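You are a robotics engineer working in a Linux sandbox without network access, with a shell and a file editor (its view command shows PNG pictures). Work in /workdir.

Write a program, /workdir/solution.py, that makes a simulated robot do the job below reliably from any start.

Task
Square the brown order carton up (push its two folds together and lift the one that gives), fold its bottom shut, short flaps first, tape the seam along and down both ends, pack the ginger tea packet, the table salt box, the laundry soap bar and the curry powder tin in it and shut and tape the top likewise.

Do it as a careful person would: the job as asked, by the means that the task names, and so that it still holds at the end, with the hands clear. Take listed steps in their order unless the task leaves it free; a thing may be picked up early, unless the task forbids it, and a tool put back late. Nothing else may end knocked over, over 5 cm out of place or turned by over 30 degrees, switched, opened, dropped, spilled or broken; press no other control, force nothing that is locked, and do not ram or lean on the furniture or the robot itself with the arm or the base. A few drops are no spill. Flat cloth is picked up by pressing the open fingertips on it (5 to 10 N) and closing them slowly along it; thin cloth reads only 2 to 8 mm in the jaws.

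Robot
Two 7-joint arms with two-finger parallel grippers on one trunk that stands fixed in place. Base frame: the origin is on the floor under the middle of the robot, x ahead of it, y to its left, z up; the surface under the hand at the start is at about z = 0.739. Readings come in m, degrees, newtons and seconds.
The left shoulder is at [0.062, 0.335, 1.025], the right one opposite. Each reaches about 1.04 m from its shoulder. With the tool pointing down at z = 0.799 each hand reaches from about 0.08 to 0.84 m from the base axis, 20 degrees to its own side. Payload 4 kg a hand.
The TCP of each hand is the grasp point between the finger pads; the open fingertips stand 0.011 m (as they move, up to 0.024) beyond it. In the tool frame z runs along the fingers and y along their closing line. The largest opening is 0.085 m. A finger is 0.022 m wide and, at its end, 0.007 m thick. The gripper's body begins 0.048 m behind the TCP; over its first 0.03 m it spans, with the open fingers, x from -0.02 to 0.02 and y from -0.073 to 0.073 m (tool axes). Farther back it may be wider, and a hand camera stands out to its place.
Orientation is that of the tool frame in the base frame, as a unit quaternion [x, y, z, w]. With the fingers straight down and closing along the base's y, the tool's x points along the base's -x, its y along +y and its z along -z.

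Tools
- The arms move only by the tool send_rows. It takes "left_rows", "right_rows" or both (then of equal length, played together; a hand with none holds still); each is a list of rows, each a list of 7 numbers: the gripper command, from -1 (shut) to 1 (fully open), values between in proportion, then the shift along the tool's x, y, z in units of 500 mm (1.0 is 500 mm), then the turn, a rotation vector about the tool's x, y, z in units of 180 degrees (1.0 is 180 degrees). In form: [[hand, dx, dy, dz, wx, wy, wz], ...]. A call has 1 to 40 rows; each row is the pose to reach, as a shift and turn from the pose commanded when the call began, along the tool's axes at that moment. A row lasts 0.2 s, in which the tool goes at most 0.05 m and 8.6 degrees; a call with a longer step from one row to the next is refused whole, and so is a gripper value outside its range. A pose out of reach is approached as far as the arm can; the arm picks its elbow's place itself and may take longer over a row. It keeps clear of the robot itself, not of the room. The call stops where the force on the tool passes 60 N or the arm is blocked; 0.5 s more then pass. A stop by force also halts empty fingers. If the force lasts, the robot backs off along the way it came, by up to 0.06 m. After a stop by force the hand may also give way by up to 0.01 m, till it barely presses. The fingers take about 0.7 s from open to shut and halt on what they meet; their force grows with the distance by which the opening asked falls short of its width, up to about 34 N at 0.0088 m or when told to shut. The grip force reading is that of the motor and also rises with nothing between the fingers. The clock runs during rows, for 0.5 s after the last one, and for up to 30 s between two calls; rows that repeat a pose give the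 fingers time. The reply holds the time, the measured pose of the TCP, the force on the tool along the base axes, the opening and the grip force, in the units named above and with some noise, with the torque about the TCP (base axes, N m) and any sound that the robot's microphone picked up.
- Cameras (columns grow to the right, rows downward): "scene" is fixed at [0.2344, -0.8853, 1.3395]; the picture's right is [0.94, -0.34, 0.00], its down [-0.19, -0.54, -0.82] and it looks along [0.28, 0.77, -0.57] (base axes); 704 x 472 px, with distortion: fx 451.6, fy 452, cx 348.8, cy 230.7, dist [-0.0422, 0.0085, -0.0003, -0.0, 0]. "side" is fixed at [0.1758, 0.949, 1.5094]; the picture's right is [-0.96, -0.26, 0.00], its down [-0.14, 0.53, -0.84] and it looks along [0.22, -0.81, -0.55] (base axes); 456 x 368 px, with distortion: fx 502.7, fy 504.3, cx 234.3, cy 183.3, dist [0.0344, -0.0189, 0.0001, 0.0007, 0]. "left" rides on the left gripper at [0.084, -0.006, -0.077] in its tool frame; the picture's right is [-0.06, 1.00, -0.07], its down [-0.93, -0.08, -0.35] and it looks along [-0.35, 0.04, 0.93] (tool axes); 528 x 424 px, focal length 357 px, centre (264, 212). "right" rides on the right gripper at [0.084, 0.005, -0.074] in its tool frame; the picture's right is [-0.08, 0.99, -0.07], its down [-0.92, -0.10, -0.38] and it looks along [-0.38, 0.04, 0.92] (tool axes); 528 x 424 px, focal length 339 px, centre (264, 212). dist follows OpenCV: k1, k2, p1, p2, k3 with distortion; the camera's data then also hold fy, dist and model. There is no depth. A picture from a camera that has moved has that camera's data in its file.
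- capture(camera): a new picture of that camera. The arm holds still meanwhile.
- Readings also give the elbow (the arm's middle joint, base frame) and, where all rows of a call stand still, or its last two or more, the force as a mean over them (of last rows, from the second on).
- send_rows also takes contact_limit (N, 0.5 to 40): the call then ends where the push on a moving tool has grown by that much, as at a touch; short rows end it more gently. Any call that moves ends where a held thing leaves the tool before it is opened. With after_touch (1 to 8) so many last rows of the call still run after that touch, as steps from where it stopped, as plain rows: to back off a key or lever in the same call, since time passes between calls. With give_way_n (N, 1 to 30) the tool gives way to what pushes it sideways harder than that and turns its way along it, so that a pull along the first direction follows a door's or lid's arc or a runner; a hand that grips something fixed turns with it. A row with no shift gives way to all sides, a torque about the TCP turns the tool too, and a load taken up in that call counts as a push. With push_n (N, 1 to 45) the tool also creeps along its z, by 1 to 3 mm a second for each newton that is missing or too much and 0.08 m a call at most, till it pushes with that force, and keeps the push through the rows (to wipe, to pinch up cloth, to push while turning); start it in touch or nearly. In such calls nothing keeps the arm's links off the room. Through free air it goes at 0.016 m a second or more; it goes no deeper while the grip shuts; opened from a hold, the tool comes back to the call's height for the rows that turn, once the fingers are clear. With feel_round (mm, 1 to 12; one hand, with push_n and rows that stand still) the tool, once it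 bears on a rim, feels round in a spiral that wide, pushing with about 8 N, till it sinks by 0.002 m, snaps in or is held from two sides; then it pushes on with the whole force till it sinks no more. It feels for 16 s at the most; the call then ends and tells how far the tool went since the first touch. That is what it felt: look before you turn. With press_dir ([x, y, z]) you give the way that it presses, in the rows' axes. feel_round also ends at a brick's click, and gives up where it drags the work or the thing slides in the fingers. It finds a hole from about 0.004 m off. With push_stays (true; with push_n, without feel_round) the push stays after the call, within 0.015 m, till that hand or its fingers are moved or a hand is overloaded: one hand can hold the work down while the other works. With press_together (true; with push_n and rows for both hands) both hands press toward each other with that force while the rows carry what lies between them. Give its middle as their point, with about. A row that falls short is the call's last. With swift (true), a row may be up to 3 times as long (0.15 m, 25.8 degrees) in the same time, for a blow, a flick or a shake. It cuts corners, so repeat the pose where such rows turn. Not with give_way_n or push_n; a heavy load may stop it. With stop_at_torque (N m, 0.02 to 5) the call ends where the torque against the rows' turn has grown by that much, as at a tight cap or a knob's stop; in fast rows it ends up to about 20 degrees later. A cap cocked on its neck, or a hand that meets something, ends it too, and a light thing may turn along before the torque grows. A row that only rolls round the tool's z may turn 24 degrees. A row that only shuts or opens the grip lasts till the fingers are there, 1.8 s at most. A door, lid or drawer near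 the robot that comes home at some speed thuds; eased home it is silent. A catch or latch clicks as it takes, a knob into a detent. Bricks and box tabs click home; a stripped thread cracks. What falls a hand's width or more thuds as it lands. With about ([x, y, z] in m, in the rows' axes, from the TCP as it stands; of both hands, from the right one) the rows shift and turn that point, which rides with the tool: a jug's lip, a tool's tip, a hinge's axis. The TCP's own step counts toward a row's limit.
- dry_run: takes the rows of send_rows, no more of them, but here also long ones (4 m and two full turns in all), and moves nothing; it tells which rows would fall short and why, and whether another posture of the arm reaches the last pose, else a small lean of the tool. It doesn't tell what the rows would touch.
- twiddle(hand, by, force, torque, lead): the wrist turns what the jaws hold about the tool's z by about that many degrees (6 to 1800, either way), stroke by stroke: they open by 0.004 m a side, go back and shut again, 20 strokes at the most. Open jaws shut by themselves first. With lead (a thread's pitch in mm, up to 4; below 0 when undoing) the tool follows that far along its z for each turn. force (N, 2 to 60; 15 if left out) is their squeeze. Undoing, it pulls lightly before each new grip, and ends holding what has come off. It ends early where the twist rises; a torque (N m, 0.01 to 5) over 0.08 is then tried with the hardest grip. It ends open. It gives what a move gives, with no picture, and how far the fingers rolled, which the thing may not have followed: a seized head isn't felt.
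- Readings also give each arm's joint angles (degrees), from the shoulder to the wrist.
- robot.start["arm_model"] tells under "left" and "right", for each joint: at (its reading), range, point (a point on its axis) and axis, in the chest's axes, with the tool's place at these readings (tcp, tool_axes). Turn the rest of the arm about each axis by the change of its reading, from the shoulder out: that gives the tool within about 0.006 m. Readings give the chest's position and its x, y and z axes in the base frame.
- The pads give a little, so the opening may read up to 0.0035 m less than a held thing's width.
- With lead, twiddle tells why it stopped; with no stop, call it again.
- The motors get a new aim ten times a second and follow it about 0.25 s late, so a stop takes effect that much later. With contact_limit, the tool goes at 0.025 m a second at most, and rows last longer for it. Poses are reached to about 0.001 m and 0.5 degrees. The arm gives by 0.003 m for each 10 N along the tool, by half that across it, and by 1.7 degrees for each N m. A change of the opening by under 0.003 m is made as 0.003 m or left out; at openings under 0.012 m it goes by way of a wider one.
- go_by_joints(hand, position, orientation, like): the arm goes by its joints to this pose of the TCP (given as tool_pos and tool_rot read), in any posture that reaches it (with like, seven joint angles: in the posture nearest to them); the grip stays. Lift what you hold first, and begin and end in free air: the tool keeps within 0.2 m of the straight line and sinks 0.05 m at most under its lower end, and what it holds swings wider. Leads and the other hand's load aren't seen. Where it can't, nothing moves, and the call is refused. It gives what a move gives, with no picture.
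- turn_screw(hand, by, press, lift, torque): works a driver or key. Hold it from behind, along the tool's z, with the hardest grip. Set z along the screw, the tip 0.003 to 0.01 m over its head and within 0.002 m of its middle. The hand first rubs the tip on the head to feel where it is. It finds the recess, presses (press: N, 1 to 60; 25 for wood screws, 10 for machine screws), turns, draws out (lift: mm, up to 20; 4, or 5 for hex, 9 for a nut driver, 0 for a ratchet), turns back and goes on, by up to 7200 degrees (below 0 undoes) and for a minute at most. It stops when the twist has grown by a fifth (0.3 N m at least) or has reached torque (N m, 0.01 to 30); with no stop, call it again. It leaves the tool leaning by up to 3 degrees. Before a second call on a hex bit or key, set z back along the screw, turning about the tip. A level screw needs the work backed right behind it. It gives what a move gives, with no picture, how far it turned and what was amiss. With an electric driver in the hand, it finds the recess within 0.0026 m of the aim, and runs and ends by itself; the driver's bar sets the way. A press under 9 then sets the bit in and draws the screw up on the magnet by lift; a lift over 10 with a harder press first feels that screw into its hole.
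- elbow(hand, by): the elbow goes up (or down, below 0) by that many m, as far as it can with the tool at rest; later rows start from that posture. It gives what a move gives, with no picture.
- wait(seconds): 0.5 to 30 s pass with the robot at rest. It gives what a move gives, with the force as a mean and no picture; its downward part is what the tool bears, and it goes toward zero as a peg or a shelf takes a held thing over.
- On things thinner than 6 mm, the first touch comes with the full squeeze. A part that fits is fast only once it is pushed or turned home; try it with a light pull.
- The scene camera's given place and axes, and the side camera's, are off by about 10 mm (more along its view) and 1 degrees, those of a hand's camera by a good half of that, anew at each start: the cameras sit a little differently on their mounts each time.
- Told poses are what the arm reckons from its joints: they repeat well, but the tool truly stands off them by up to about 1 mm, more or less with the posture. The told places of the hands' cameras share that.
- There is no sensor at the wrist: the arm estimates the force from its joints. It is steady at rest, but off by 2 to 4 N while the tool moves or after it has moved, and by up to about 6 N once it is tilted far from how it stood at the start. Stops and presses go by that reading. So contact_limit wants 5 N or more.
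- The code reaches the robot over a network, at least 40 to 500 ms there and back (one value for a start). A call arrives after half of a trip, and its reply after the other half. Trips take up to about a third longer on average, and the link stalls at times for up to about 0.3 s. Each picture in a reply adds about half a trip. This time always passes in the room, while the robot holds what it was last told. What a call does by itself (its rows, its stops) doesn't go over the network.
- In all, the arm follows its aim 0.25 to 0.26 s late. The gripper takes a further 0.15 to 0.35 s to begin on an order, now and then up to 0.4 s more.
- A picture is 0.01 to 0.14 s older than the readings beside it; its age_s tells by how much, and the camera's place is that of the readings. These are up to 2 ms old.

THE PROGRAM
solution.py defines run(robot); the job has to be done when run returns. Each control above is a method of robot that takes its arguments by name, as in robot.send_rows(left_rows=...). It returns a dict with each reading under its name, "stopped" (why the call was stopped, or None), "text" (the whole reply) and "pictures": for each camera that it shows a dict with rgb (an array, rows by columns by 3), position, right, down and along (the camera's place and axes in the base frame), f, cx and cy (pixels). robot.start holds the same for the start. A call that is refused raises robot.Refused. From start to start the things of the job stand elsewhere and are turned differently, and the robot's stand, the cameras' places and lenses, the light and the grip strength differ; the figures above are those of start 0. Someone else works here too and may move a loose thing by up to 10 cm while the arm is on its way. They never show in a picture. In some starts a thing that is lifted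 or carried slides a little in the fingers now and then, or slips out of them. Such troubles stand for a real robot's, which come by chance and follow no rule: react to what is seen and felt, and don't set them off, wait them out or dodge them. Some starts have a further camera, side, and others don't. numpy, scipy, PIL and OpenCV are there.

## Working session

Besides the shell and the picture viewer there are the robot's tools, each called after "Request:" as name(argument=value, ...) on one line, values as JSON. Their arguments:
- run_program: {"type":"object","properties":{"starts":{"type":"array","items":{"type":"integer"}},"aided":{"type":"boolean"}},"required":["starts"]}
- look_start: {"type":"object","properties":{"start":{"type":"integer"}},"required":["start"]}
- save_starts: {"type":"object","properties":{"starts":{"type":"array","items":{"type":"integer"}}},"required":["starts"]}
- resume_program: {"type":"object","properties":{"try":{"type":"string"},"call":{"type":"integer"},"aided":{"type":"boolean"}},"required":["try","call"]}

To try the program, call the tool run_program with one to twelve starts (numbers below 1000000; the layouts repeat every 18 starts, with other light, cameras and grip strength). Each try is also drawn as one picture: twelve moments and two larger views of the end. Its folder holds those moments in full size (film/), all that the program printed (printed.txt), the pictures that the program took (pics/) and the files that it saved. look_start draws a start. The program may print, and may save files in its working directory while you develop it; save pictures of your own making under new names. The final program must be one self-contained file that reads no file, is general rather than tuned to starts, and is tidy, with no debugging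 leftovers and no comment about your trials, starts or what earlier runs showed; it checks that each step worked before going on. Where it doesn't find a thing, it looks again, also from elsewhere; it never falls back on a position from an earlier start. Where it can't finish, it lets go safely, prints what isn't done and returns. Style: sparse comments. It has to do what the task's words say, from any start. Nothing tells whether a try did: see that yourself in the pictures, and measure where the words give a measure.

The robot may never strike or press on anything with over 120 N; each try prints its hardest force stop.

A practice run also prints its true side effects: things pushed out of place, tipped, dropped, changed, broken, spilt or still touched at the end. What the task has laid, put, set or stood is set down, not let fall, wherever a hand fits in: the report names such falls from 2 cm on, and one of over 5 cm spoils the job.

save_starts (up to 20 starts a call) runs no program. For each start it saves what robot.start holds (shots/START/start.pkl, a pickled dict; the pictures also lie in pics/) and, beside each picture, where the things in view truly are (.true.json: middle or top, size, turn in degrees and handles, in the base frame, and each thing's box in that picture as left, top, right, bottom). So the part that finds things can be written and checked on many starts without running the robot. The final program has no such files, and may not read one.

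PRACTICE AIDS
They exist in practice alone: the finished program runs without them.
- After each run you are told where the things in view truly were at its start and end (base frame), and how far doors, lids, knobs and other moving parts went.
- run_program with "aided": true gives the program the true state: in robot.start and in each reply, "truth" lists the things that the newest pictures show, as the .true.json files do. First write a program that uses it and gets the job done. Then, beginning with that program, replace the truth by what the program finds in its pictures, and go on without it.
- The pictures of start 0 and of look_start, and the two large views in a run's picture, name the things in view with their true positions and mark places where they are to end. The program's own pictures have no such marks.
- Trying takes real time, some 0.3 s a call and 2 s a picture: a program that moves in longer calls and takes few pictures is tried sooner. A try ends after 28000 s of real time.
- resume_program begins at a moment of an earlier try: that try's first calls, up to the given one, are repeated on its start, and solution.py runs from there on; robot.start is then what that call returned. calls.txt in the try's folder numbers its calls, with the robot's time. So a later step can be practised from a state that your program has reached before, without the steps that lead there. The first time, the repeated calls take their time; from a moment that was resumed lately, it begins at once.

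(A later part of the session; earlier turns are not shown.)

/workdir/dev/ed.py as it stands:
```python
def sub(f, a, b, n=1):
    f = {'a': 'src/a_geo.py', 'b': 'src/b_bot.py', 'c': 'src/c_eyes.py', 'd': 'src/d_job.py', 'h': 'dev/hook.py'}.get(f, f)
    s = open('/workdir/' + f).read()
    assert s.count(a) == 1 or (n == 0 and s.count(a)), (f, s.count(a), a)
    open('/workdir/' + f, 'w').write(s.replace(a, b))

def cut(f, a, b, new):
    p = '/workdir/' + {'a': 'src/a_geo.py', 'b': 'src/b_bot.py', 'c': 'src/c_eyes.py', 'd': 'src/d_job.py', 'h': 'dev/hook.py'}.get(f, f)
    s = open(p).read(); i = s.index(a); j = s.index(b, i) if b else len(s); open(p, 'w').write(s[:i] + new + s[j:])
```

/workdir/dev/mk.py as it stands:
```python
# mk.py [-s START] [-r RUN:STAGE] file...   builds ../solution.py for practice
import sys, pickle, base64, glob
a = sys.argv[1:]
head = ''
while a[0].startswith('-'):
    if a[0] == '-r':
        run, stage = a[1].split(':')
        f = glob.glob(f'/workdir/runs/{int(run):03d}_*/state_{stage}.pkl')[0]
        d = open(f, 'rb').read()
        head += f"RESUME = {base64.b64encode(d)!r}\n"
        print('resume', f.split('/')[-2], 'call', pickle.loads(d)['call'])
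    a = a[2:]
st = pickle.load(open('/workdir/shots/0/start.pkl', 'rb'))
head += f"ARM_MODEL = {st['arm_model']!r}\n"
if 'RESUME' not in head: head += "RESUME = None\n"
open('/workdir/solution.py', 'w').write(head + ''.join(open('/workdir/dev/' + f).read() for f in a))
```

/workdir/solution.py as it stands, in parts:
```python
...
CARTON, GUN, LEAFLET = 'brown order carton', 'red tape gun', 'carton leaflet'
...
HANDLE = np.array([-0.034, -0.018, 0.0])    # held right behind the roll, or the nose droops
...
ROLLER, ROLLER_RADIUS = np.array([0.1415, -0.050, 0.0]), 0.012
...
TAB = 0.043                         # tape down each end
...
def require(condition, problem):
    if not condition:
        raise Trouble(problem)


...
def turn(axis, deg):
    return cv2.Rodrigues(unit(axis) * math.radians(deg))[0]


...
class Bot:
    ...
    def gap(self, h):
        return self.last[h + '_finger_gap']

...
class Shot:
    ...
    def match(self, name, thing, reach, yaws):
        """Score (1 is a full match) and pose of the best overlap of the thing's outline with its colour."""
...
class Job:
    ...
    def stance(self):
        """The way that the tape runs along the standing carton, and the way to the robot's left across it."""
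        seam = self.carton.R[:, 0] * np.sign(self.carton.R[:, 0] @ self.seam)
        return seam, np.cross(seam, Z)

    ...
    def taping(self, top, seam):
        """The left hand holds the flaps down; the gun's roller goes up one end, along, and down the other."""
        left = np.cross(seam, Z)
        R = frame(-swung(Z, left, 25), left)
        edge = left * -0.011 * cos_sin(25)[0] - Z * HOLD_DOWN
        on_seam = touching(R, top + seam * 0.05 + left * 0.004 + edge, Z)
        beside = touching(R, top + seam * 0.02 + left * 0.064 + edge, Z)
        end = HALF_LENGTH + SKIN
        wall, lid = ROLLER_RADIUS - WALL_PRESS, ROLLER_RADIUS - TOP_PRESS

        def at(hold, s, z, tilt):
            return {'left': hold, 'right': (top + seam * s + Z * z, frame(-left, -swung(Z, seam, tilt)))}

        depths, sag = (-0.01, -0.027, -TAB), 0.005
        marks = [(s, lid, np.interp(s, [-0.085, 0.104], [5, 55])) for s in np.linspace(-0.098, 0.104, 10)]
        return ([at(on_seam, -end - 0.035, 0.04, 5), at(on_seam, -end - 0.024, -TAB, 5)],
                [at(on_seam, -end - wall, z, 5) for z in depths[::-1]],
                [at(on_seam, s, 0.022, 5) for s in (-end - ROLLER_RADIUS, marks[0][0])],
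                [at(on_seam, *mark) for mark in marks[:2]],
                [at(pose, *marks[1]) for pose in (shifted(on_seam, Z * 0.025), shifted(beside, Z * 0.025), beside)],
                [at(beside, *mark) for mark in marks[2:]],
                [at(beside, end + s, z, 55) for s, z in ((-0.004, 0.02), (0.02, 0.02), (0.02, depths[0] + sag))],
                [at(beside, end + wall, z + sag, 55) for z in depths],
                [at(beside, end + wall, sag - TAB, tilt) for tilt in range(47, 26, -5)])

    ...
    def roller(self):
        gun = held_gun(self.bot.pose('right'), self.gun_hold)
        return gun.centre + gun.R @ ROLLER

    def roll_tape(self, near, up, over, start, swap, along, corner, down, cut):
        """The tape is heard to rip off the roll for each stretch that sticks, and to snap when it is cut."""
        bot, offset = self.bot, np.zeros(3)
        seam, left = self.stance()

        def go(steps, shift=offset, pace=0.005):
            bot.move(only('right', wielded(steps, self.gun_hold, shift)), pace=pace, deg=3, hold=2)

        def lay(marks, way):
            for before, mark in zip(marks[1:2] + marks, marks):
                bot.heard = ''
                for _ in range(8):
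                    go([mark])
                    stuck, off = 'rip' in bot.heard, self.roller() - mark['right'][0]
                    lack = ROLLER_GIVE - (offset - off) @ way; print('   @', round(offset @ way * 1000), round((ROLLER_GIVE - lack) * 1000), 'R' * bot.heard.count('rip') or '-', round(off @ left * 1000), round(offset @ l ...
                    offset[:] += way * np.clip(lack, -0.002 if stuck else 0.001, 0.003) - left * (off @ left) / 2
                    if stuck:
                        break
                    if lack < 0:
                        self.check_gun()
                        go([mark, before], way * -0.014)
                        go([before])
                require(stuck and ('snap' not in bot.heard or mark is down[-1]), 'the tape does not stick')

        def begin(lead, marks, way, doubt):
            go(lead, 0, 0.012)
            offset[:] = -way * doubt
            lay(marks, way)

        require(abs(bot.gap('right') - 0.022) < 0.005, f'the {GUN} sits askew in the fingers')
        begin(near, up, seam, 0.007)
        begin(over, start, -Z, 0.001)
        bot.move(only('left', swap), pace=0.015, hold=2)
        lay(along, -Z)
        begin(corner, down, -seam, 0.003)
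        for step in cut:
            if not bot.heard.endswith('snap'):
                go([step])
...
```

```bash
cd /workdir && cp -r src keep/src_076 && cat > /tmp/e2.py <<'EOF'
exec(open('/workdir/dev/ed.py').read())
sub('d', '''        depths, sag = (-0.01, -0.027, -TAB), 0.005
''', '''        # The flatter the gun points at the near end, the less it pries at the fingers, but its butt needs room.
        room = np.linalg.norm((top + seam * 0.39 - self.bot.arm['right'].shoulder)[:2])
        aim = round(np.interp(room, [0.055, 0.09], [55, 72]))
        depths, sag = (-0.01, -0.027, -TAB), 0.005
''')
sub('d', '''end + s, z, 55) for s, z''', '''end + s, z, aim) for s, z''')
sub('d', '''z + sag, 55) for z in depths],''', '''z + sag, aim) for z in depths],''')
sub('d', '''for tilt in range(47, 26, -5)])''', '''for tilt in range(aim - 5, 26, -5)])''')
sub('d', '''        bot, offset = self.bot, np.zeros(3)
        seam, left = self.stance()
''', '''        bot, offset, snug = self.bot, np.zeros(3), self.bot.gap('right')
        seam, left = self.stance()
''')
sub('d', '''        def lay(marks, way):
            for before, mark in zip(marks[1:2] + marks, marks):
                bot.heard = ''
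                for _ in range(8):
                    go([mark])
                    stuck, off = 'rip' in bot.heard, self.roller() - mark['right'][0]
''', '''        def pried(mark, way):
            """Keeps the roller at its mark where the push has turned the gun in a weak grip and parted the fingers."""
            p, R = mark['right']
            lever = R @ (ROLLER - HANDLE)
            turned = turn(left, np.sign(np.cross(lever, way) @ left) * 1800 * max(0, bot.gap('right') - snug))
            stray = turned @ lever - lever
            return {'right': (p + stray - way * (stray @ way), turned @ R)}

        def lay(marks, way):
            for before, mark in zip(marks[1:2] + marks, marks):
                bot.heard = ''
                for _ in range(8):
                    go([pried(mark, way)])
                    stuck, off = 'rip' in bot.heard, self.roller() - mark['right'][0]
''')
sub('d', '''require(abs(bot.gap('right') - 0.022) < 0.005''', '''require(abs(snug - 0.022) < 0.005''')
EOF
python3 /tmp/e2.py; ./mk.py -r 76_3007:6 -l 6 dev/x_once.py; ls runs/076_start3007/state_6*; grep -n "TRIES" solution.py | head
```

```text
resume /workdir/runs/076_start3007/state_6_175.pkl
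runs/076_start3007/state_6_175.pkl
49:TRIES = 5
946:        for _ in range(2 * TRIES):
1610:SOURCE = ['"""Erects, tapes, packs and seals the order carton. Lengths are in metres, angles in degrees."""', 'import contextlib', 'import itertools', 'import math', 'import re', '', 'import cv2', 'import numpy as np', 'from scipy.ndimage import map_coordinates', 'from scipy.optimize import least_squares', 'from scipy.spatial.transform import Rotation', '', 'X, Y, Z = np.eye(3)', "HANDS = ('left', 'right')", 'OPEN = 0.085', 'WIDE, SHUT = dict.fromkeys(HANDS, OPEN), dict.fromkeys(HANDS, 0.0)', '', '# Carton, measured from its middle to the middle of the board.', 'HALF_LENGTH, HALF_WIDTH = 0.107, 0.077', 'SHORT_HINGE, LONG_HINGE = 0.0468, 0.0507', 'FLAP, SKIN, NOTCH = 0.0755, 0.002, 0.003', "FLAT_MIDDLE, FLAT_TOP = 0.0065, {'left': 0.0097, 'right': 0.0132}", '', 'GOODS = {', "    'ginger tea packet': (0.095, 0.050, 0.036),", "    'table salt box': (0.085, 0.052, 0.040),", "    'laundry soap bar': (0.100, 0.046, 0.034),", "    'curry powder tin': (0.050, 0.050, 0.042),", '}', "TIN = 'curry powder tin'", "CARTON, GUN, LEAFLET = 'brown order carton', 'red tape gun', 'carton leaflet'", '', '# Tape gun in its own axes: x to the nose, y to the side of the roll, z off the steel plate.', 'GUN_SIZE = (0.307, 0.125, 0.058)', 'HANDLE = np.array([-0.034, -0.018, 0.0])    # held right behind the roll, or the nose droops', 'GRASPS = (95, 0), (90, 0), (80, -0.003), (70, -0.007)    # slopes, and slides that keep the fingertips off the roll', 'GUN_GRIP = (-0.087, -0.018, 0.0), (0.132, 0.020, 0.030)', 'BUTT, PLATE_CORNER = np.array([-0.125, -0.018, 0.0]), (-0.037, 0.024)', 'ROLL = np.array([0.036, 0.009, 0.0])', 'HUB, HUB_RADIUS = ROLL + Z * 0.025, 0.037', 'ROLLER, ROLLER_RADIUS = np.array([0.1415, -0.050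, 0.0]), 0.012', 'GUN_SPHERES = [(0.036, 0.009, 0, 0.056), (0.13, -0.04, 0, 0.03), (0.09, -0.03, 0, 0.035), (-0.135, -0.018, 0, 0.022),', '               (-0.09, -0.018, 0, 0.022)]', '', 'HANDY = np.array([0.50, -0.14])     # where both hands work best', 'WORK_AREA = (0.30, 0.50, 0.4)', "OFF_TABLE = {'left': 0.0016, 'right': 0.006}    # of the fingertips, as they push the folds", 'STANCES = range(-15, 46, 10), (0, 90, -90)      # leans and rolls of a hand that presses on the flat carton', 'TRIES = 5', 'TAB = 0.043                         # tape down each end', '# How far the hands aim past a surface; the give of the arms turns that into a push.', 'DRAG, CLAMP, HOLD_DOWN, WALL_PRESS, TOP_PRESS = 0.006, 0.005, 0.014, 0.009, 0.004', 'ROLLER_GIVE = 0.0065', 'BUMP = 10                           # newtons', '', '', 'class Trouble(Exception):', '    pass', '', '', 'def require(condition, problem):', '    if not condition:', '        raise Trouble(problem)', '', '', 'def unit(v):', '    v = np.asarray(v, float)', '    return v / np.linalg.norm(v)', '', '', 'def cos_sin(deg):', '    return math.cos(math.radians(deg)), math.sin(math.radians(deg))', '', '', 'def swung(a, b, deg):', '    c, s = cos_sin(deg)', '    return a * c + b * s', '', '', 'def turn(axis, deg):', '    return cv2.Rodrigues(unit(axis) * math.radians(deg))[0]', '', '', 'def heading(v):', '    return math.degrees(math.atan2(v[1], v[0]))', '', '', 'def wrap(deg, period=360):', '    return (deg + period / 2) % period - period / 2', '', '', 'def frame(z, x):', '    z = unit(z)', '    x = unit(x - z * np.dot(x, z))', '    return np.column_stack([x, np.cross(z, x), z])', '', '', 'def angle(a, b):', '    return math.degrees(math.acos(np.clip((np.trace(a.T @ b) - 1) / 2, -1, 1)))', '', '', 'def within(a, b, slack):', '    return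 np.linalg.norm(a[0] - b[0]) < slack and angle(a[1], b[1]) < 400 * slack', '', '', 'def blend(a, b, s):', '    twist = Rotation.from_matrix(a[1].T @ b[1]).as_rotvec()', '    return a[0] + s * (b[0] - a[0]), a[1] @ cv2.Rodrigues(s * twist)[0]', '', '', 'def shifted(pose, by):', '    return pose[0] + by, pose[1]', '', '', 'def carried(pose, about, to, R):', '    return to + R @ (pose[0] - about), R @ pose[1]', '', '', 'def by_hand(steps):', '    steps = steps if isinstance(steps, list) else [steps]', '    return {h: [step[h] for step in steps] for h in steps[0]}', '', '', 'def raised(step, by):', '    return {h: shifted(pose, Z * by) for h, pose in step.items()}', '', '', 'def only(hand, steps):', '    return [{hand: step[hand]} for step in steps]', '', '', 'def other(hand):', "    return HANDS[hand == 'left']", '', '', 'def tip_length(gap):', '    return float(np.interp(gap, [0, 0.03, 0.05, 0.07, OPEN], [0.024, 0.0232, 0.0212, 0.0168, 0.011]))', '', '', 'def touching(R, point, *normals, gap=0.0, finger=0):', '    """Tool pose at which the fingertips (or the one on that side of the tool) touch planes through a point."""', '    thick = 0.0035 if finger else gap / 2 + 0.007', '    stand_off = sum(n * (abs(R[:, 0] @ n) * 0.011 + abs(R[:, 1] @ n) * thick) for n in normals)', '    return point + stand_off - R @ [0, finger * (gap / 2 + thick), tip_length(gap)], R', '', '', 'def on_flap(R, hinge, out, fold, reach, **fingers):', '    """Tool pose that holds an upright flap folded that far, away from the side `out`."""', '    normal = swung(out, Z, fold)', '    return touching(R, hinge + swung(Z, -out, fold) * reach + normal * SKIN, normal, **fingers)', '', '', 'def twists(name):', '    return range(0, 360, 20 if name == TIN else 180)', '', '', 'def gun_grasp(slope, slide, aside=0.0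):', '    """Pose of the tool in the gun\'s axes."""', '    return HANDLE + (slide, aside, 0), frame(swung(X, -Z, slope), X)', '', '', 'def gun_spheres(grasp):', '    return [(*(grasp[1].T @ (p - grasp[0])), radius) for *p, radius in GUN_SPHERES]', '', '', 'def held_gun(pose, grasp):', '    R = pose[1] @ grasp[1].T', '    return Box(pose[0] - R @ grasp[0], R, GUN_SIZE)', '', '', 'def wielded(steps, grasp, offset=0):', '    """Turns steps that give the pose of the gun\'s roller into steps of the right hand."""', "    return [{**step, 'right': carried(grasp, ROLLER, *shifted(step['right'], offset))} for step in steps]", '', '', 'class Box:', '    def __init__(self, centre, R, size):', '        self.centre, self.R, self.half = np.array(centre, float), R, np.array(size) / 2', '', '    def but(self, **changes):', "        return Box(**{'centre': self.centre, 'R': self.R, 'size': 2 * self.half, **changes})", '', '    def spine(self):', '        return self.centre + np.outer((-1, 0, 1), self.R[:, 0] * (self.half[0] - self.half[1]))', '', '    def distance(self, points):', '        q = np.abs((points - self.centre) @ self.R) - self.half', '        return np.linalg.norm(np.maximum(q, 0), axis=-1) + np.minimum(q.max(-1), 0)', '', '', 'class Carton(Box):', '    """Axes: along the seam, across it, bottom to top. folds: of the (short, long) flaps at the bottom and the top."""', '', '    def __init__(self, centre, R, corner=90, folds=((0, 0), (0, 0))):', '        self.corner, self.folds, self.upper = corner, folds, int(R[2, 2] > 0.5)', '        super().__init__(centre, R, 2 * np.abs(self.panels()).max((0, 1)) + 2 * SKIN)', '', '    def but(self, **changes):', "        return Carton(**{'centre': self.centre, 'R': self.R, 'corner': self.corner, 'folds': self.folds, **changes})", '', '    def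 folded(self, *upper):', '        return self.but(folds=[upper if end == self.upper else fold for end, fold in enumerate(self.folds)])', '', '    def sheared(self, corner):', '        """With that corner angle, and the front wall where it is."""', '        shift = (swung(-X, Y, corner) - swung(-X, Y, self.corner)) * (HALF_WIDTH - SKIN)', '        return self.but(centre=self.centre + self.R @ shift, corner=corner)', '', '    def lean(self):', '        """How far the upper long flaps are folded in."""', '        return self.folds[self.upper][1]', '', '    def top(self):', '        return self.centre + Z * (LONG_HINGE + SKIN)', '', '    def panels(self):', '        length, width = X * (HALF_LENGTH - SKIN), swung(-X, Y, self.corner) * (HALF_WIDTH - SKIN)', '        quads = []', '        for kind, (middle, half, hinge) in enumerate([(length, width, SHORT_HINGE), (width, -length, LONG_HINGE)]):', '            inward = unit(np.cross(Z, half))', '            middle = middle - inward * SKIN', '            spans = [(-Z * hinge, Z * hinge, half)]', '            spans += [(end * hinge, end * hinge + swung(end, inward, fold[kind]) * FLAP, half - unit(half) * NOTCH)', '                      for end, fold in zip((-Z, Z), self.folds)]', '            quads += [middle + [a - side, a + side, b + side, b - side] for a, b, side in spans]', '        return np.concatenate([quads, np.array(quads) * [-1, -1, 1]])', '', '', 'class Arm:', '    """Shoulder, elbow and wrist model of one arm, to tell how well it reaches a chain of poses."""', '    SWIVELS = np.arange(-40, 91, 10)', '    LIMITS = np.array([175, 126, 175, 145, 175, 117, 175.0])', '', '    def __init__(self, hand, start):', "        model = start['arm_model'][hand]", "        points = np.array(model['point']) + start['chest position']",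 "        self.side = 1 if hand == 'left' else -1", '        self.shoulder = np.r_[points[0, :2], points[1, 2]]', '        self.upper = np.linalg.norm(points[3] - points[1])', '        self.fore = np.linalg.norm(points[5] - points[3])', "        self.hand = np.linalg.norm(np.array(model['tcp']) - model['point'][5])", '', '    def orientation(self, q):', '        s = self.side', '        return (turn(Z, -s * q[0]) @ turn(Y, q[1]) @ turn(Z, s * q[2]) @ turn(Y, q[3])', '                @ turn(Z, s * q[4]) @ turn(Y, q[5]) @ turn(Z, s * q[6] + 180))', '', '    def postures(self, poses):', '        """Joint angles, elbow places and degrees of room for each pose and each swivel of the elbow."""', '        def euler(M):', '            return np.degrees([np.arctan2(M[..., 1, 2], M[..., 0, 2]), np.arccos(np.clip(M[..., 2, 2], -1, 1)),', '                               np.arctan2(M[..., 2, 1], -M[..., 2, 0])])', '', '        def units(v):', '            return v / np.linalg.norm(v, axis=-1, keepdims=True)', '', '        a, b, s = self.upper, self.fore, self.side', '        R = np.array([pose[1] for pose in poses])[:, None]', '        wrist = np.array([pose[0] for pose in poses])[:, None] - self.hand * R[..., 2] - self.shoulder', '        reach = np.linalg.norm(wrist, axis=-1, keepdims=True)', '        n, span = wrist / reach, np.clip(reach, a - b + 0.002, a + b - 0.002)', '        along = (a * a - b * b + span ** 2) / (2 * span)', '        up = units(Z - n * n[..., 2:])', '        swivel = np.radians(self.SWIVELS)[None, :, None]', '        elbow = n * along + np.sqrt(a * a - along ** 2) * (np.cos(swivel) * up + np.sin(swivel) * s * np.cross(up, n))', '        upper, fore = elbow / a, (n * span - elbow) / b', '        axis = units(np.cross(upper, fore))', '        q1, q2, q3 = euler(np.stack([np.cross(axis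, upper), axis, upper], -1))', '        q5, q6, q7 = euler(np.stack([np.cross(axis, fore), axis, fore], -2) @ (R * [-1, -1, 1]))', '        q4 = np.degrees(np.arccos(np.clip((upper * fore).sum(-1), -1, 1)))', '        q = np.stack([-s * q1, q2, s * q3, q4, s * q5, q6, s * q7], -1)', '        room = np.minimum((self.LIMITS - np.abs(q)).min(-1), (a + b - reach[..., 0]) * 500)', '        forward = np.degrees(np.arccos(n[..., 2]) - np.arccos(along[..., 0] / a))', '        return q, elbow + self.shoulder, np.minimum(np.minimum(room, q6 - 8), forward + 10)', '', '    def plan(self, poses, now=None):', '        """Cost, joint angles and elbow places of the chain of postures that keeps most room."""', '        q, elbow, room = self.postures(poses)', '        own = (np.maximum(0, 22 - room) ** 2 + 500 * np.maximum(0, 5 - room) + 0.05 * (self.SWIVELS - 4) ** 2', '               + 1e5 * np.maximum(0, self.shoulder[2] + 0.02 - elbow[..., 2]) ** 2)', '        cost = own[0] + (0 if now is None else 1e5 * (np.abs(q[0] - now).max(1) > 130))', '        links = []', '        for k in range(1, len(poses)):', '            jump = np.abs(q[k][:, None] - q[k - 1][None]).max(2)', '            total = cost[None] + 0.01 * jump ** 2 + 1e5 * (jump > 130)', '            links.append(total.argmin(1))', '            cost = own[k] + total.min(1)', '        chain = [int(cost.argmin())]', '        for link in reversed(links):', '            chain.insert(0, int(link[chain[0]]))', '        pick = np.arange(len(poses)), chain', '        return own[pick].max() + 1e5 * (cost.min() - own[pick].sum() >= 1e5), q[pick], elbow[pick]', '', '', 'class Bot:', '    """Moves the hands through steps (a pose for each hand named) and keeps them clear of the known things."""', "    # Spheres (x, y, z, radius) that cover gripper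, camera and wrist in the tool's axes.", '    BODY = [(0, 0.048, -0.05, 0.022), (0, -0.048, -0.05, 0.022), (0, 0.048, -0.08, 0.024), (0, -0.048, -0.08, 0.024),', '            (0, 0, -0.115, 0.04), (0, 0, -0.17, 0.045), (0, 0, -0.24, 0.05), (0, 0, -0.31, 0.06),', '            (0.082, 0, -0.096, 0.027), (0.06, 0, -0.164, 0.038), (-0.038, 0, -0.1, 0.022)]', '', '    def __init__(self, robot):', '        self.robot = robot', '        self.last = robot.start', '        self.arm = {h: Arm(h, robot.start) for h in HANDS}', '        self.aim = {h: self.pose(h) for h in HANDS}', '        self.jaw = {h: self.gap(h) for h in HANDS}', '        self.load = {h: [] for h in HANDS}', "        self.things = {'trunk': Box((-0.06, 0, 1.1), np.eye(3), (0.08, 0.08, 0.9))}", '        self.table = 0.74', "        self.heard = ''", '', '    def pose(self, h):', "        return np.array(self.last[h + '_tool_pos']), Rotation.from_quat(self.last[h + '_tool_rot']).as_matrix()", '', '    def gap(self, h):', "        return self.last[h + '_finger_gap']", '', '    def force(self, h):', "        return np.array(self.last.get(h + '_mean force') or self.last[h + '_wrist_force'])", '', '    def holds(self, h):', "        return self.gap(h) > self.jaw[h] + 0.0005 and self.last[h + '_grip_force'] > 3", '', '    def joints(self, h):', "        return np.array(self.last[h + '_joint angles'])", '', '    def spheres(self, h, poses, elbows, gap):', '        own = np.array(self.BODY + [(0, s * (gap / 2 + 0.004), z, 0.011) for s in (1, -1)', '                                    for z in (-0.02, tip_length(gap) - 0.011)] + self.load[h])', '        hand = np.array([p + own[:, :3] @ R.T for p, R in poses])', '        wrist, shoulder = hand[:, 7], self.arm[h].shoulder', '        links = [wrist + s * (elbows - wrist) for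 s in (0.25, 0.5, 0.75, 1)]', '        links += [elbows + s * (shoulder - elbows) for s in (0.25, 0.5, 0.75, 1)]', '        links += [links[-1] - Z * 0.1, links[-1] - Z * 0.2]', '        return np.concatenate([hand, np.stack(links, 1)], 1), np.r_[own[:, 3], [0.055] * len(links)]', '', '    def rate(self, steps, jaw=None, skip=(), margin=0.02, onward=False):', '        """How awkward these poses are for the joints, and how near they come to things and to each other."""', '        cost, bo< truncated 54637 characters >.', "        room = np.linalg.norm((top + seam * 0.39 - self.bot.arm['right'].shoulder)[:2])", '        aim = round(np.interp(room, [0.055, 0.09], [55, 72]))', '        depths, sag = (-0.01, -0.027, -TAB), 0.005', '        marks = [(s, lid, np.interp(s, [-0.085, 0.104], [5, 55])) for s in np.linspace(-0.098, 0.104, 10)]', '        return ([at(on_seam, -end - 0.035, 0.04, 5), at(on_seam, -end - 0.024, -TAB, 5)],', '                [at(on_seam, -end - wall, z, 5) for z in depths[::-1]],', '                [at(on_seam, s, 0.022, 5) for s in (-end - ROLLER_RADIUS, marks[0][0])],', '                [at(on_seam, *mark) for mark in marks[:2]],', '                [at(pose, *marks[1]) for pose in (shifted(on_seam, Z * 0.025), shifted(beside, Z * 0.025), beside)],', '                [at(beside, *mark) for mark in marks[2:]],', '                [at(beside, end + s, z, aim) for s, z in ((-0.004, 0.02), (0.02, 0.02), (0.02, depths[0] + sag))],', '                [at(beside, end + wall, z + sag, aim) for z in depths],', '                [at(beside, end + wall, sag - TAB, tilt) for tilt in range(aim - 5, 26, -5)])', '', '    def tape(self):', '        bot, eyes = self.bot, self.eyes', '        eyes.otherwise = []', "        carton = eyes.find(CARTON, ['right'])", '        eyes.otherwise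 = [carton.folded(90, 50)]', '        seam, left = self.stance()', '        phases = self.taping(carton.top(), seam)', "        gun = eyes.find(GUN, ['right'])", "        require(within(bot.pose('left'), phases[0][0]['left'], 0.04), 'the flaps are no longer held')", '        self.take_gun(gun)', '        for _ in range(2):', "            bot.travel(only('right', wielded(sum(phases, []), self.gun_hold)), skip=(GUN,))", '            self.check_gun()', '        try:', '            self.roll_tape(*phases)', '        finally:', '            reached = self.roller() - carton.top()', '            away = seam * np.sign(reached @ seam) * 0.035', "            bot.attempt([{'right': shifted(bot.aim['right'], away + Z * z)} for z in (0.005, 0.11 - reached[2])], pace=0.015)", "            bot.attempt({'left': shifted(bot.aim['left'], Z * 0.08 + left * 0.05)}, pace=0.015)", '', '    def return_gun(self):', "        gun, place = self.eyes.find(GUN, ['right']), self.gun_place", '        handle = gun.centre + [BUTT, HANDLE] @ gun.R.T', '        if within((gun.centre, gun.R), (place.centre, place.R), 0.02):', '            self.gun_place = None', '        elif min(self.things[name].distance(handle).min() for name in (CARTON, LEAFLET)) < 0.075:', '            self.drag_gun(gun)', '        elif gun.R[2, 2] < 0:', '            self.flip_gun(gun)', '        else:', '            self.take_gun(gun)', "            self.put(*self.taken['right'])", '', '    def on_butt(self, gun, camera, lean, cant=0, shift=0):', '        nose = unit(gun.R[:, 0] * [1, 1, 0])', '        R = turn(nose, cant) @ frame(swung(-Z, nose, lean), nose * camera)', "        return {'right': touching(R, np.r_[(gun.centre + gun.R @ BUTT)[:2], self.bot.table + 0.005] + shift, Z, gap=0.045)}", '', '    def drag_gun(self, gun):', '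        """Slides a fallen gun out to where a hand fits over it."""', '        home = (self.gun_place.centre - gun.centre) * [1, 1, 0]', '        home *= min(1, 0.15 / np.linalg.norm(home))', '        (take, leave), = self.bot.best(lambda *style: [[self.on_butt(gun, *style, shift) for shift in (0, home)]],', "                                       (1, -1), (0, 20, 40, -20), (0, 18, -18, 35, -35), jaw={'right': 0.045}, skip=(GUN,))", '        self.seize(GUN, take, 0.045, 0, [])', '        self.bot.move(leave, pace=0.01)', '        self.let_go(leave, 0.07, 0.045)', '        self.things[GUN] = gun.but(centre=gun.centre + home)', '', '    def flip_gun(self, gun):', '        """Lifted by its butt, a gun that fell on its roll swings down in the fingers and is trailed onto its plate."""', '        bot = self.bot', '', '        def arc(lying, sweep, camera, lean):', '            ahead = lying.R[:, 0] * [sweep, sweep, 0]', '            return [self.on_butt(lying, camera, lean * s, 0, ahead + swung(-ahead, Z * 0.25, 75 * s))', '                    for s in np.linspace(0, 1, 9)]', '', '        def motion(camera, lean):', '            up, down = arc(gun, 0.25, camera, lean), arc(self.gun_place, 0.335, -camera, 45)[::-1]', '            return up + [raised(up[-1], 0.06)], [raised(down[0], 0.06)] + down', '', "        up, down = bot.best(motion, (1, -1), (45, 30), jaw={'right': 0.045}, skip=(GUN,))", '        self.seize(GUN, up[0], 0.045, 0, [(0, 0, 0.17, 0.085), (0, 0, 0.25, 0.05)])', '        bot.move(up, pace=0.015)', '        bot.travel(down, skip=(GUN,))', '        bot.move(down[:-1], pace=0.015)', '        bot.attempt(down[-1], pace=0.005, contact_limit=BUMP)', '        self.let_go(down[-1], 0.09, 0.045)', '        self.things[GUN] = self.gun_place', '', '    def take_gun(self, gun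):', '        self.gun_place = self.gun_place or gun', '        grasp = gun_grasp(*self.gun_style)', "        take = {'right': carried(grasp, 0, gun.centre, gun.R)}", '        self.seize(GUN, take, 0.05, 0, gun_spheres(grasp))', '        self.gun_seen = self.eyes.gun_in_hand(self.gun_style)', '        self.gun_bias = self.gun_seen - self.gun_style', '        self.lift(take)', '        self.check_gun()', '', '    def check_gun(self):', '        """Follows the gun where it has slid or turned in the fingers."""', '        self.gun_seen = self.eyes.gun_in_hand(self.gun_seen)', '        self.gun_hold = gun_grasp(*self.gun_seen - self.gun_bias)', "        self.bot.load['right'] = gun_spheres(self.gun_hold)", "        self.taken['right'] = GUN, {'right': carried(self.gun_hold, 0, self.gun_place.centre, self.gun_place.R)}, 0.07, 0.05", '', '    def roller(self):', "        gun = held_gun(self.bot.pose('right'), self.gun_hold)", '        return gun.centre + gun.R @ ROLLER', '', '    def roll_tape(self, near, up, over, start, swap, along, corner, down, cut):', '        """The tape is heard to rip off the roll for each stretch that sticks, and to snap when it is cut."""', "        bot, offset, snug = self.bot, np.zeros(3), self.bot.gap('right')", '        seam, left = self.stance()', '', '        def go(steps, shift=offset, pace=0.005):', "            bot.move(only('right', wielded(steps, self.gun_hold, shift)), pace=pace, deg=3, hold=2)", '', '        def pried(mark, way):', '            """Keeps the roller at its mark where the push has turned the gun in a weak grip and parted the fingers."""', "            p, R = mark['right']", '            lever = R @ (ROLLER - HANDLE)', "            turned = turn(left, np.sign(np.cross(lever, way) @ left) * 1800 * max(0, bot.gap('right') - snug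))", '            stray = turned @ lever - lever', "            return {'right': (p + stray - way * (stray @ way), turned @ R)}", '', '        def lay(marks, way):', '            for before, mark in zip(marks[1:2] + marks, marks):', "                bot.heard = ''", '                for _ in range(8):', '                    go([pried(mark, way)])', "                    stuck, off = 'rip' in bot.heard, self.roller() - mark['right'][0]", "                    lack = ROLLER_GIVE - (offset - off) @ way; print('   @', round(offset @ way * 1000), round((ROLLER_GIVE - lack) * 1000), 'R' * bot.heard.count('rip') or '-', round(off @ left * 1000), round(offset @ left * 1000))", '                    offset[:] += way * np.clip(lack, -0.002 if stuck else 0.001, 0.003) - left * (off @ left) / 2', '                    if stuck:', '                        break', '                    if lack < 0:', '                        self.check_gun()', '                        go([mark, before], way * -0.014)', '                        go([before])', "                require(stuck and ('snap' not in bot.heard or mark is down[-1]), 'the tape does not stick')", '', '        def begin(lead, marks, way, doubt):', '            go(lead, 0, 0.012)', '            offset[:] = -way * doubt', '            lay(marks, way)', '', "        require(abs(snug - 0.022) < 0.005, f'the {GUN} sits askew in the fingers')", '        begin(near, up, seam, 0.007)', '        begin(over, start, -Z, 0.001)', "        bot.move(only('left', swap), pace=0.015, hold=2)", '        lay(along, -Z)', '        begin(corner, down, -seam, 0.003)', '        for step in cut:', "            if not bot.heard.endswith('snap'):", '                go([step])', "        require('snap' in bot.heard, 'the tape was not cut')", '', '    def spread(self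):', '        """Bends the long top flaps outward, so that a hand with its camera fits in."""', '        bot, carton = self.bot, self.carton', '        seam, left = self.stance()', '', '        def motion(lean):', '            def at(fold):', '                return {h: on_flap(frame(-swung(Z, out, lean), out), carton.centre + out * HALF_WIDTH + Z * LONG_HINGE,', '                                   -out, fold, 0.06) for h, out in zip(HANDS, (left, -left))}', '', '            return ([raised(at(-12), 0.06), at(-12)], [at(fold) for fold in range(0, 81, 10)],', '                    [at(fold) for fold in range(70, 19, -10)] + [raised(at(20), 0.06)])', '', '        phases = near, bend, leave = bot.best(motion, (20, 30), jaw=SHUT)', '        bot.travel(sum(phases, []), SHUT)', '        bot.move(near)', '        self.expect(carton.folded(0, -45))', '        bot.move(bend, pace=0.012, hold=12)', '        bot.move(leave)', '', '    def seize(self, name, take, opening, squeeze, spheres):', '        bot, (h,) = self.bot, take', '        bot.travel([raised(take, 0.09), take], {h: opening})', '        self.eyes.confirm(name, [h])', '        bot.move(take, pace=0.015, contact_limit=BUMP)', '        bot.grip(**{h: squeeze})', '        if not bot.holds(h):', '            bot.grip(**{h: opening})', "            raise Trouble(f'the fingers missed the {name}')", '        bot.load[h], self.taken[h] = spheres, (name, take, 0.07, opening)', '', '    def lift(self, take):', '        self.bot.move([raised(take, z) for z in (0.002, 0.006, 0.012, 0.02, 0.07)], pace=0.012, hold=2)', '', '    def put(self, name, place, height, opening, leeway=0.04):', '        bot, (h,) = self.bot, place', '        bot.travel([raised(place, height), place], skip=(name,))', '        bot.attempt(raised(place, -0.001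), pace=0.01, contact_limit=BUMP)', '        if bot.pose(h)[0][2] > place[h][0][2] + leeway:', '            bot.move(raised(place, height), pace=0.015)', "            raise Trouble(f'something is in the way of the {name}')", '        self.let_go(place, height, opening)', '', '    def let_go(self, place, height, opening):', '        bot, (h,) = self.bot, place', '        bot.load[h] = []', '        bot.grip(**{h: opening})', '        bot.move(raised(place, height), pace=0.015)', '', '    def grasp(self, name, h, twist, lean):', '        good = self.things[name]', '        camera = turn(Z, twist) @ good.R[:, 0]', '        R = frame(-swung(Z, -camera, lean), camera)', '        return {h: (good.centre + Z * (good.half[2] - 0.021) - R[:, 2] * tip_length(2 * good.half[1]), R)}', '', '    def easiest(self, names):', '        def effort(name):', '            jaw = dict.fromkeys(HANDS, 2 * self.things[name].half[1] + 0.014)', '            return min(self.bot.rate(self.grasp(name, h, twist, 0), jaw, (name,)) for h in HANDS for twist in twists(name))', '', '        return min(names, key=effort)', '', '    def transfer(self, name, foot, headings, lift, skip=()):', '        bot, good = self.bot, self.things[name]', '        width, goal = 2 * good.half[1], foot + Z * good.half[2]', '        opening = width + 0.014', '', '        def motion(h, twist, lean, facing):', '            take = self.grasp(name, h, twist, lean)', '            place = {h: carried(take[h], good.centre, goal, turn(Z, facing - heading(take[h][1][:, 0])))}', '            return [raised(take, 0.07), take], [raised(place, lift), place]', '', '        (_, take), (_, place) = bot.best(motion, HANDS, twists(name), (0, 5, 10), headings,', '                                         jaw=dict.fromkeys(HANDS, opening), skip=(name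, *skip))', '        h, = take', '        self.eyes.park(other(h))', '        self.seize(name, take, opening, width - 0.003, [(x, 0, 0.02, 0.032) for x in (-0.03, 0, 0.03)])', '        try:', '            self.lift(take)', '            self.put(name, place, lift, width + 0.007, 0.012)', '        finally:', '            if not bot.load[h]:     # set down or slipped, it lies under the hand', '                p, R = carried((good.centre, good.R), take[h][0], bot.aim[h][0], bot.aim[h][1] @ take[h][1].T)', '                self.things[name] = good.but(centre=np.r_[p[:2], goal[2]], R=turn(Z, heading(R[:, 0])))', '', '    def in_carton(self, name):', '        return self.carton.folded(0, 0).distance(self.things[name].centre) < 0', '', '    def take_stock(self):', '        """Returns the goods that are still to be packed."""', '        for name in filter(self.in_carton, list(self.loose)):', '            if not self.eyes.shows(name):', '                with contextlib.suppress(Trouble):      # if it is not on the table either, the walls hide it', "                    self.eyes.find(name, ['left'])", '            if self.in_carton(name):', '                self.loose.remove(name)', '                self.stacks[np.sign((self.things[name].centre - self.carton.centre) @ self.seam)].append(name)', '        return self.loose', '', '    def pack(self):', '        """Two stacks, layer by layer: the tallest thing shares one with the lowest, and the tin bears nothing."""', '        while self.take_stock():', '            order = sorted(GOODS, key=lambda good: self.things[good].half[2])', '            mate = dict(zip(order, order[::-1]))', '            name = self.easiest([good for good in self.loose if good != TIN and mate[good] in self.loose] or self.loose)', '            end = min(self.stacks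, key=lambda e: (self.stacks[e] != [mate[name]], len(self.stacks[e])))', "            self.eyes.find(name, ['left'])", '            seam, left = self.stance()', '            height = 4 * SKIN + sum(2 * self.things[good].half[2] for good in self.stacks[end])', '            foot = np.r_[(self.carton.centre + seam * end * 0.039)[:2], self.bot.table + height]', '            self.transfer(name, foot, (heading(left), heading(-left)), 0.21 - height, (CARTON, *GOODS.keys() - self.loose))', '            self.eyes.find(CARTON)', '', '', 'def run(robot):', '    job = Job(robot)', '    steps = job.steps()', '    for k, (task, action, done) in enumerate(steps):', '        try:', '            job.achieve(action, done)', '        except (Trouble, robot.Refused) as trouble:', "            print(f'Could not {task} ({trouble}). Not done: ' + ', '.join(step[0] for step in steps[k:]) + '.')", '            with contextlib.suppress(Trouble, robot.Refused):', '                job.withdraw()', '            return', "    print('The carton is packed and sealed.')", ''] + [""] * 999
1828:TRIES = 2
```

Request:
resume_program(try="076_start3007", call=175, aided=true)

```text
start 3007: the program ran to its end; ended at 588 s after 75 calls; force stops 0; side effects: none; picture: runs/077_start3007/film.png
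truly, at the start (base frame, m): brown order carton middle [0.392, -0.12, 0.741], turned -107.0 degrees; ginger tea packet middle [0.412, 0.117, 0.757], turned 32.0 degrees; brown order carton inside top [0.35, -0.107, 0.818], turned -107.0 degrees; table salt box middle [0.573, 0.209, 0.759], turned 16.0 degrees; laundry soap bar middle [0.558, 0.103, 0.756], turned -152.0 degrees; curry powder tin middle [0.43, 0.287, 0.76], turned 84.0 degrees; brown order carton back top flap middle [0.434, -0.289, 0.75], turned to 0.0 degrees (shut 90.0, open 0.0); brown order carton front top flap middle [0.477, -0.145, 0.741], turned to 0.0 degrees (shut 90.0, open 0.0); brown order carton left top flap middle [0.482, -0.115, 0.747], turned to 0.0 degrees (shut 90.0, open 0.0); brown order carton right top flap middle [0.421, -0.316, 0.743], turned to -0.0 degrees (shut 90.0, open 0.0); brown order carton back wall middle [0.349, -0.263, 0.75], turned to 178.0 degrees (shut 90.0, open 0.0); carton leaflet middle [0.731, -0.244, 0.872], turned -85.0 degrees; brown order carton left wall middle [0.401, -0.091, 0.747], turned to 2.0 degrees (shut 90.0, open 0.0); brown order carton right wall middle [0.34, -0.292, 0.743], turned to 2.0 degrees (shut 90.0, open 0.0); brown order carton back bottom flap middle [0.264, -0.237, 0.75], turned to 0.0 degrees (shut 90.0, open 0.0); brown order carton front bottom flap middle [0.307, -0.094, 0.741], turned to 0.0 degrees (shut 90.0, open 0.0)
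truly, at the end (base frame, m): brown order carton middle [0.41, -0.069, 0.866], turned -156.0 degrees; ginger tea packet middle [0.31, 0.21, 0.757], turned 45.0 degrees; brown order carton inside top [0.441, -0.14, 0.91], turned -156.0 degrees; table salt box middle [0.573, 0.209, 0.759], turned 16.0 degrees; laundry soap bar middle [0.561, 0.34, 0.756], turned 180.0 degrees; curry powder tin middle [0.43, 0.287, 0.76], turned 84.0 degrees; brown order carton front bottom flap middle [0.425, -0.104, 0.916], turned to 90.3 degrees (shut 90.0, open 0.0); brown order carton back bottom flap middle [0.456, -0.175, 0.916], turned to 90.2 degrees (shut 90.0, open 0.0); brown order carton left bottom flap middle [0.503, -0.112, 0.912], turned to 90.0 degrees (shut 90.0, open 0.0); brown order carton right bottom flap middle [0.378, -0.168, 0.912], turned to 90.0 degrees (shut 90.0, open 0.0); brown order carton back wall middle [0.471, -0.21, 0.866], turned to 90.6 degrees (shut 90.0, open 0.0); brown order carton right wall middle [0.343, -0.184, 0.866], turned to 89.4 degrees (shut 90.0, open 0.0); brown order carton left wall middle [0.538, -0.096, 0.866], turned to 89.4 degrees (shut 90.0, open 0.0); brown order carton front top flap middle [0.41, -0.07, 0.777], turned to 1.0 degrees (shut 90.0, open 0.0); brown order carton back top flap middle [0.471, -0.21, 0.777], turned to 1.0 degrees (shut 90.0, open 0.0); brown order carton right top flap middle [0.343, -0.184, 0.781], turned to -0.0 degrees (shut 90.0, open 0.0)
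truly, parts that move: brown order carton back top flap turns from 90 (shut) to 0 (open) degrees: 0 at the start, -0.6 to 5.1 on the way, 1 at the end; brown order carton front top flap turns from 90 (shut) to 0 (open) degrees: 0 at the start, -6.1 to 1.1 on the way, 1 at the end; brown order carton left top flap turns from 90 (shut) to 0 (open) degrees: 0 at the start, 0 to 0 on the way, -0 at the end; brown order carton right top flap turns from 90 (shut) to 0 (open) degrees: -0 at the start, -0 to -0 on the way, -0 at the end; brown order carton back wall turns from 90 (shut) to 0 (open) degrees: 178 at the start, 45 to 178 on the way, 90.6 at the end; brown order carton left wall turns from 90 (shut) to 0 (open) degrees: 2 at the start, 2 to 135 on the way, 89.4 at the end; brown order carton right wall turns from 90 (shut) to 0 (open) degrees: 2 at the start, 2 to 135 on the way, 89.4 at the end; brown order carton back bottom flap turns from 90 (shut) to 0 (open) degrees: 0 at the start, 0 to 90.3 on the way, 90.2 at the end
reached 7 end setbacks 0
```

```bash
cd /workdir; cat > dev/rt.sh <<'EOF'
#!/bin/bash
# compact taping trace of a run
grep -hE "roll_tape|   @ |Setback|GUN droop" /workdir/runs/$1*/log.txt | python3 -c "
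import sys,re
for l in sys.stdin:
    m=re.match(r'(\d+) \d+s roll_tape:(?:begin\()?(\w+).*?\|(.) F\[(.*?)\] gap(\d+) g\d+ *(d\[.*?\])?(.*)',l)
    if m: print('\n'+m[1],m[2][:4],' '.join(m[4].split()),'gap'+m[5],'SNAP'*('snap' in m[7]),end='')
    elif '@' in l: print(' @',*l.split()[1:4],end='')
    else: print('\n'+l.strip()[:80],end='')
print()"
EOF
chmod +x dev/rt.sh; dev/rt.sh 077 | tail -24
```

```text
214 near 1 3 -1 gap22  @ -2 6 R
215 near 1 1 -2 gap22  @ -1 5 R
216 near 0 3 -3 gap22  @ 0 5 R
217 over -3 0 -1 gap22 
218 over -3 1 8 gap22  @ -1 4 R
219 over -2 0 11 gap22  @ 2 6 R
220 bot -1 3 21 gap0 
221 lay -1 1 12 gap22  @ 2 7 R
222 lay -1 2 12 gap22  @ 2 6 R
223 lay -1 1 9 gap22  @ 3 5 R
224 lay -3 1 7 gap23  @ 4 5 RR
225 lay -1 0 7 gap23  @ 6 5 R
226 lay -2 0 5 gap23  @ 8 5 R
227 lay -2 1 5 gap24  @ 9 4 RR
228 lay -3 0 4 gap24  @ 11 4 R
229 corn -3 0 -2 gap22 
230 corn -7 -2 -1 gap22  @ -3 2 -
231 corn -8 -2 -1 gap23  @ 0 2 -
232 corn -8 -1 -1 gap23  @ 3 3 -
233 corn -8 -2 -1 gap24  @ 6 3 -
234 corn -7 -2 -2 gap25  @ 9 3 R
235 corn -7 -2 0 gap26  @ 12 3 R
236 corn -9 -2 -1 gap26  @ 15 3 R
237 go -9 -3 -1 gap26 SNAP
```

```bash
cd /workdir && sed -i '/^from scipy.ndimage import map_coordinates$/d' src/a_geo.py && grep -c map_coordinates src/*.py dev/hook.py | tr '\n' ' '; ./mk.py
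```

```text
src/a_geo.py:0 src/b_bot.py:0 src/c_eyes.py:0 src/d_job.py:0 dev/hook.py:0 
```

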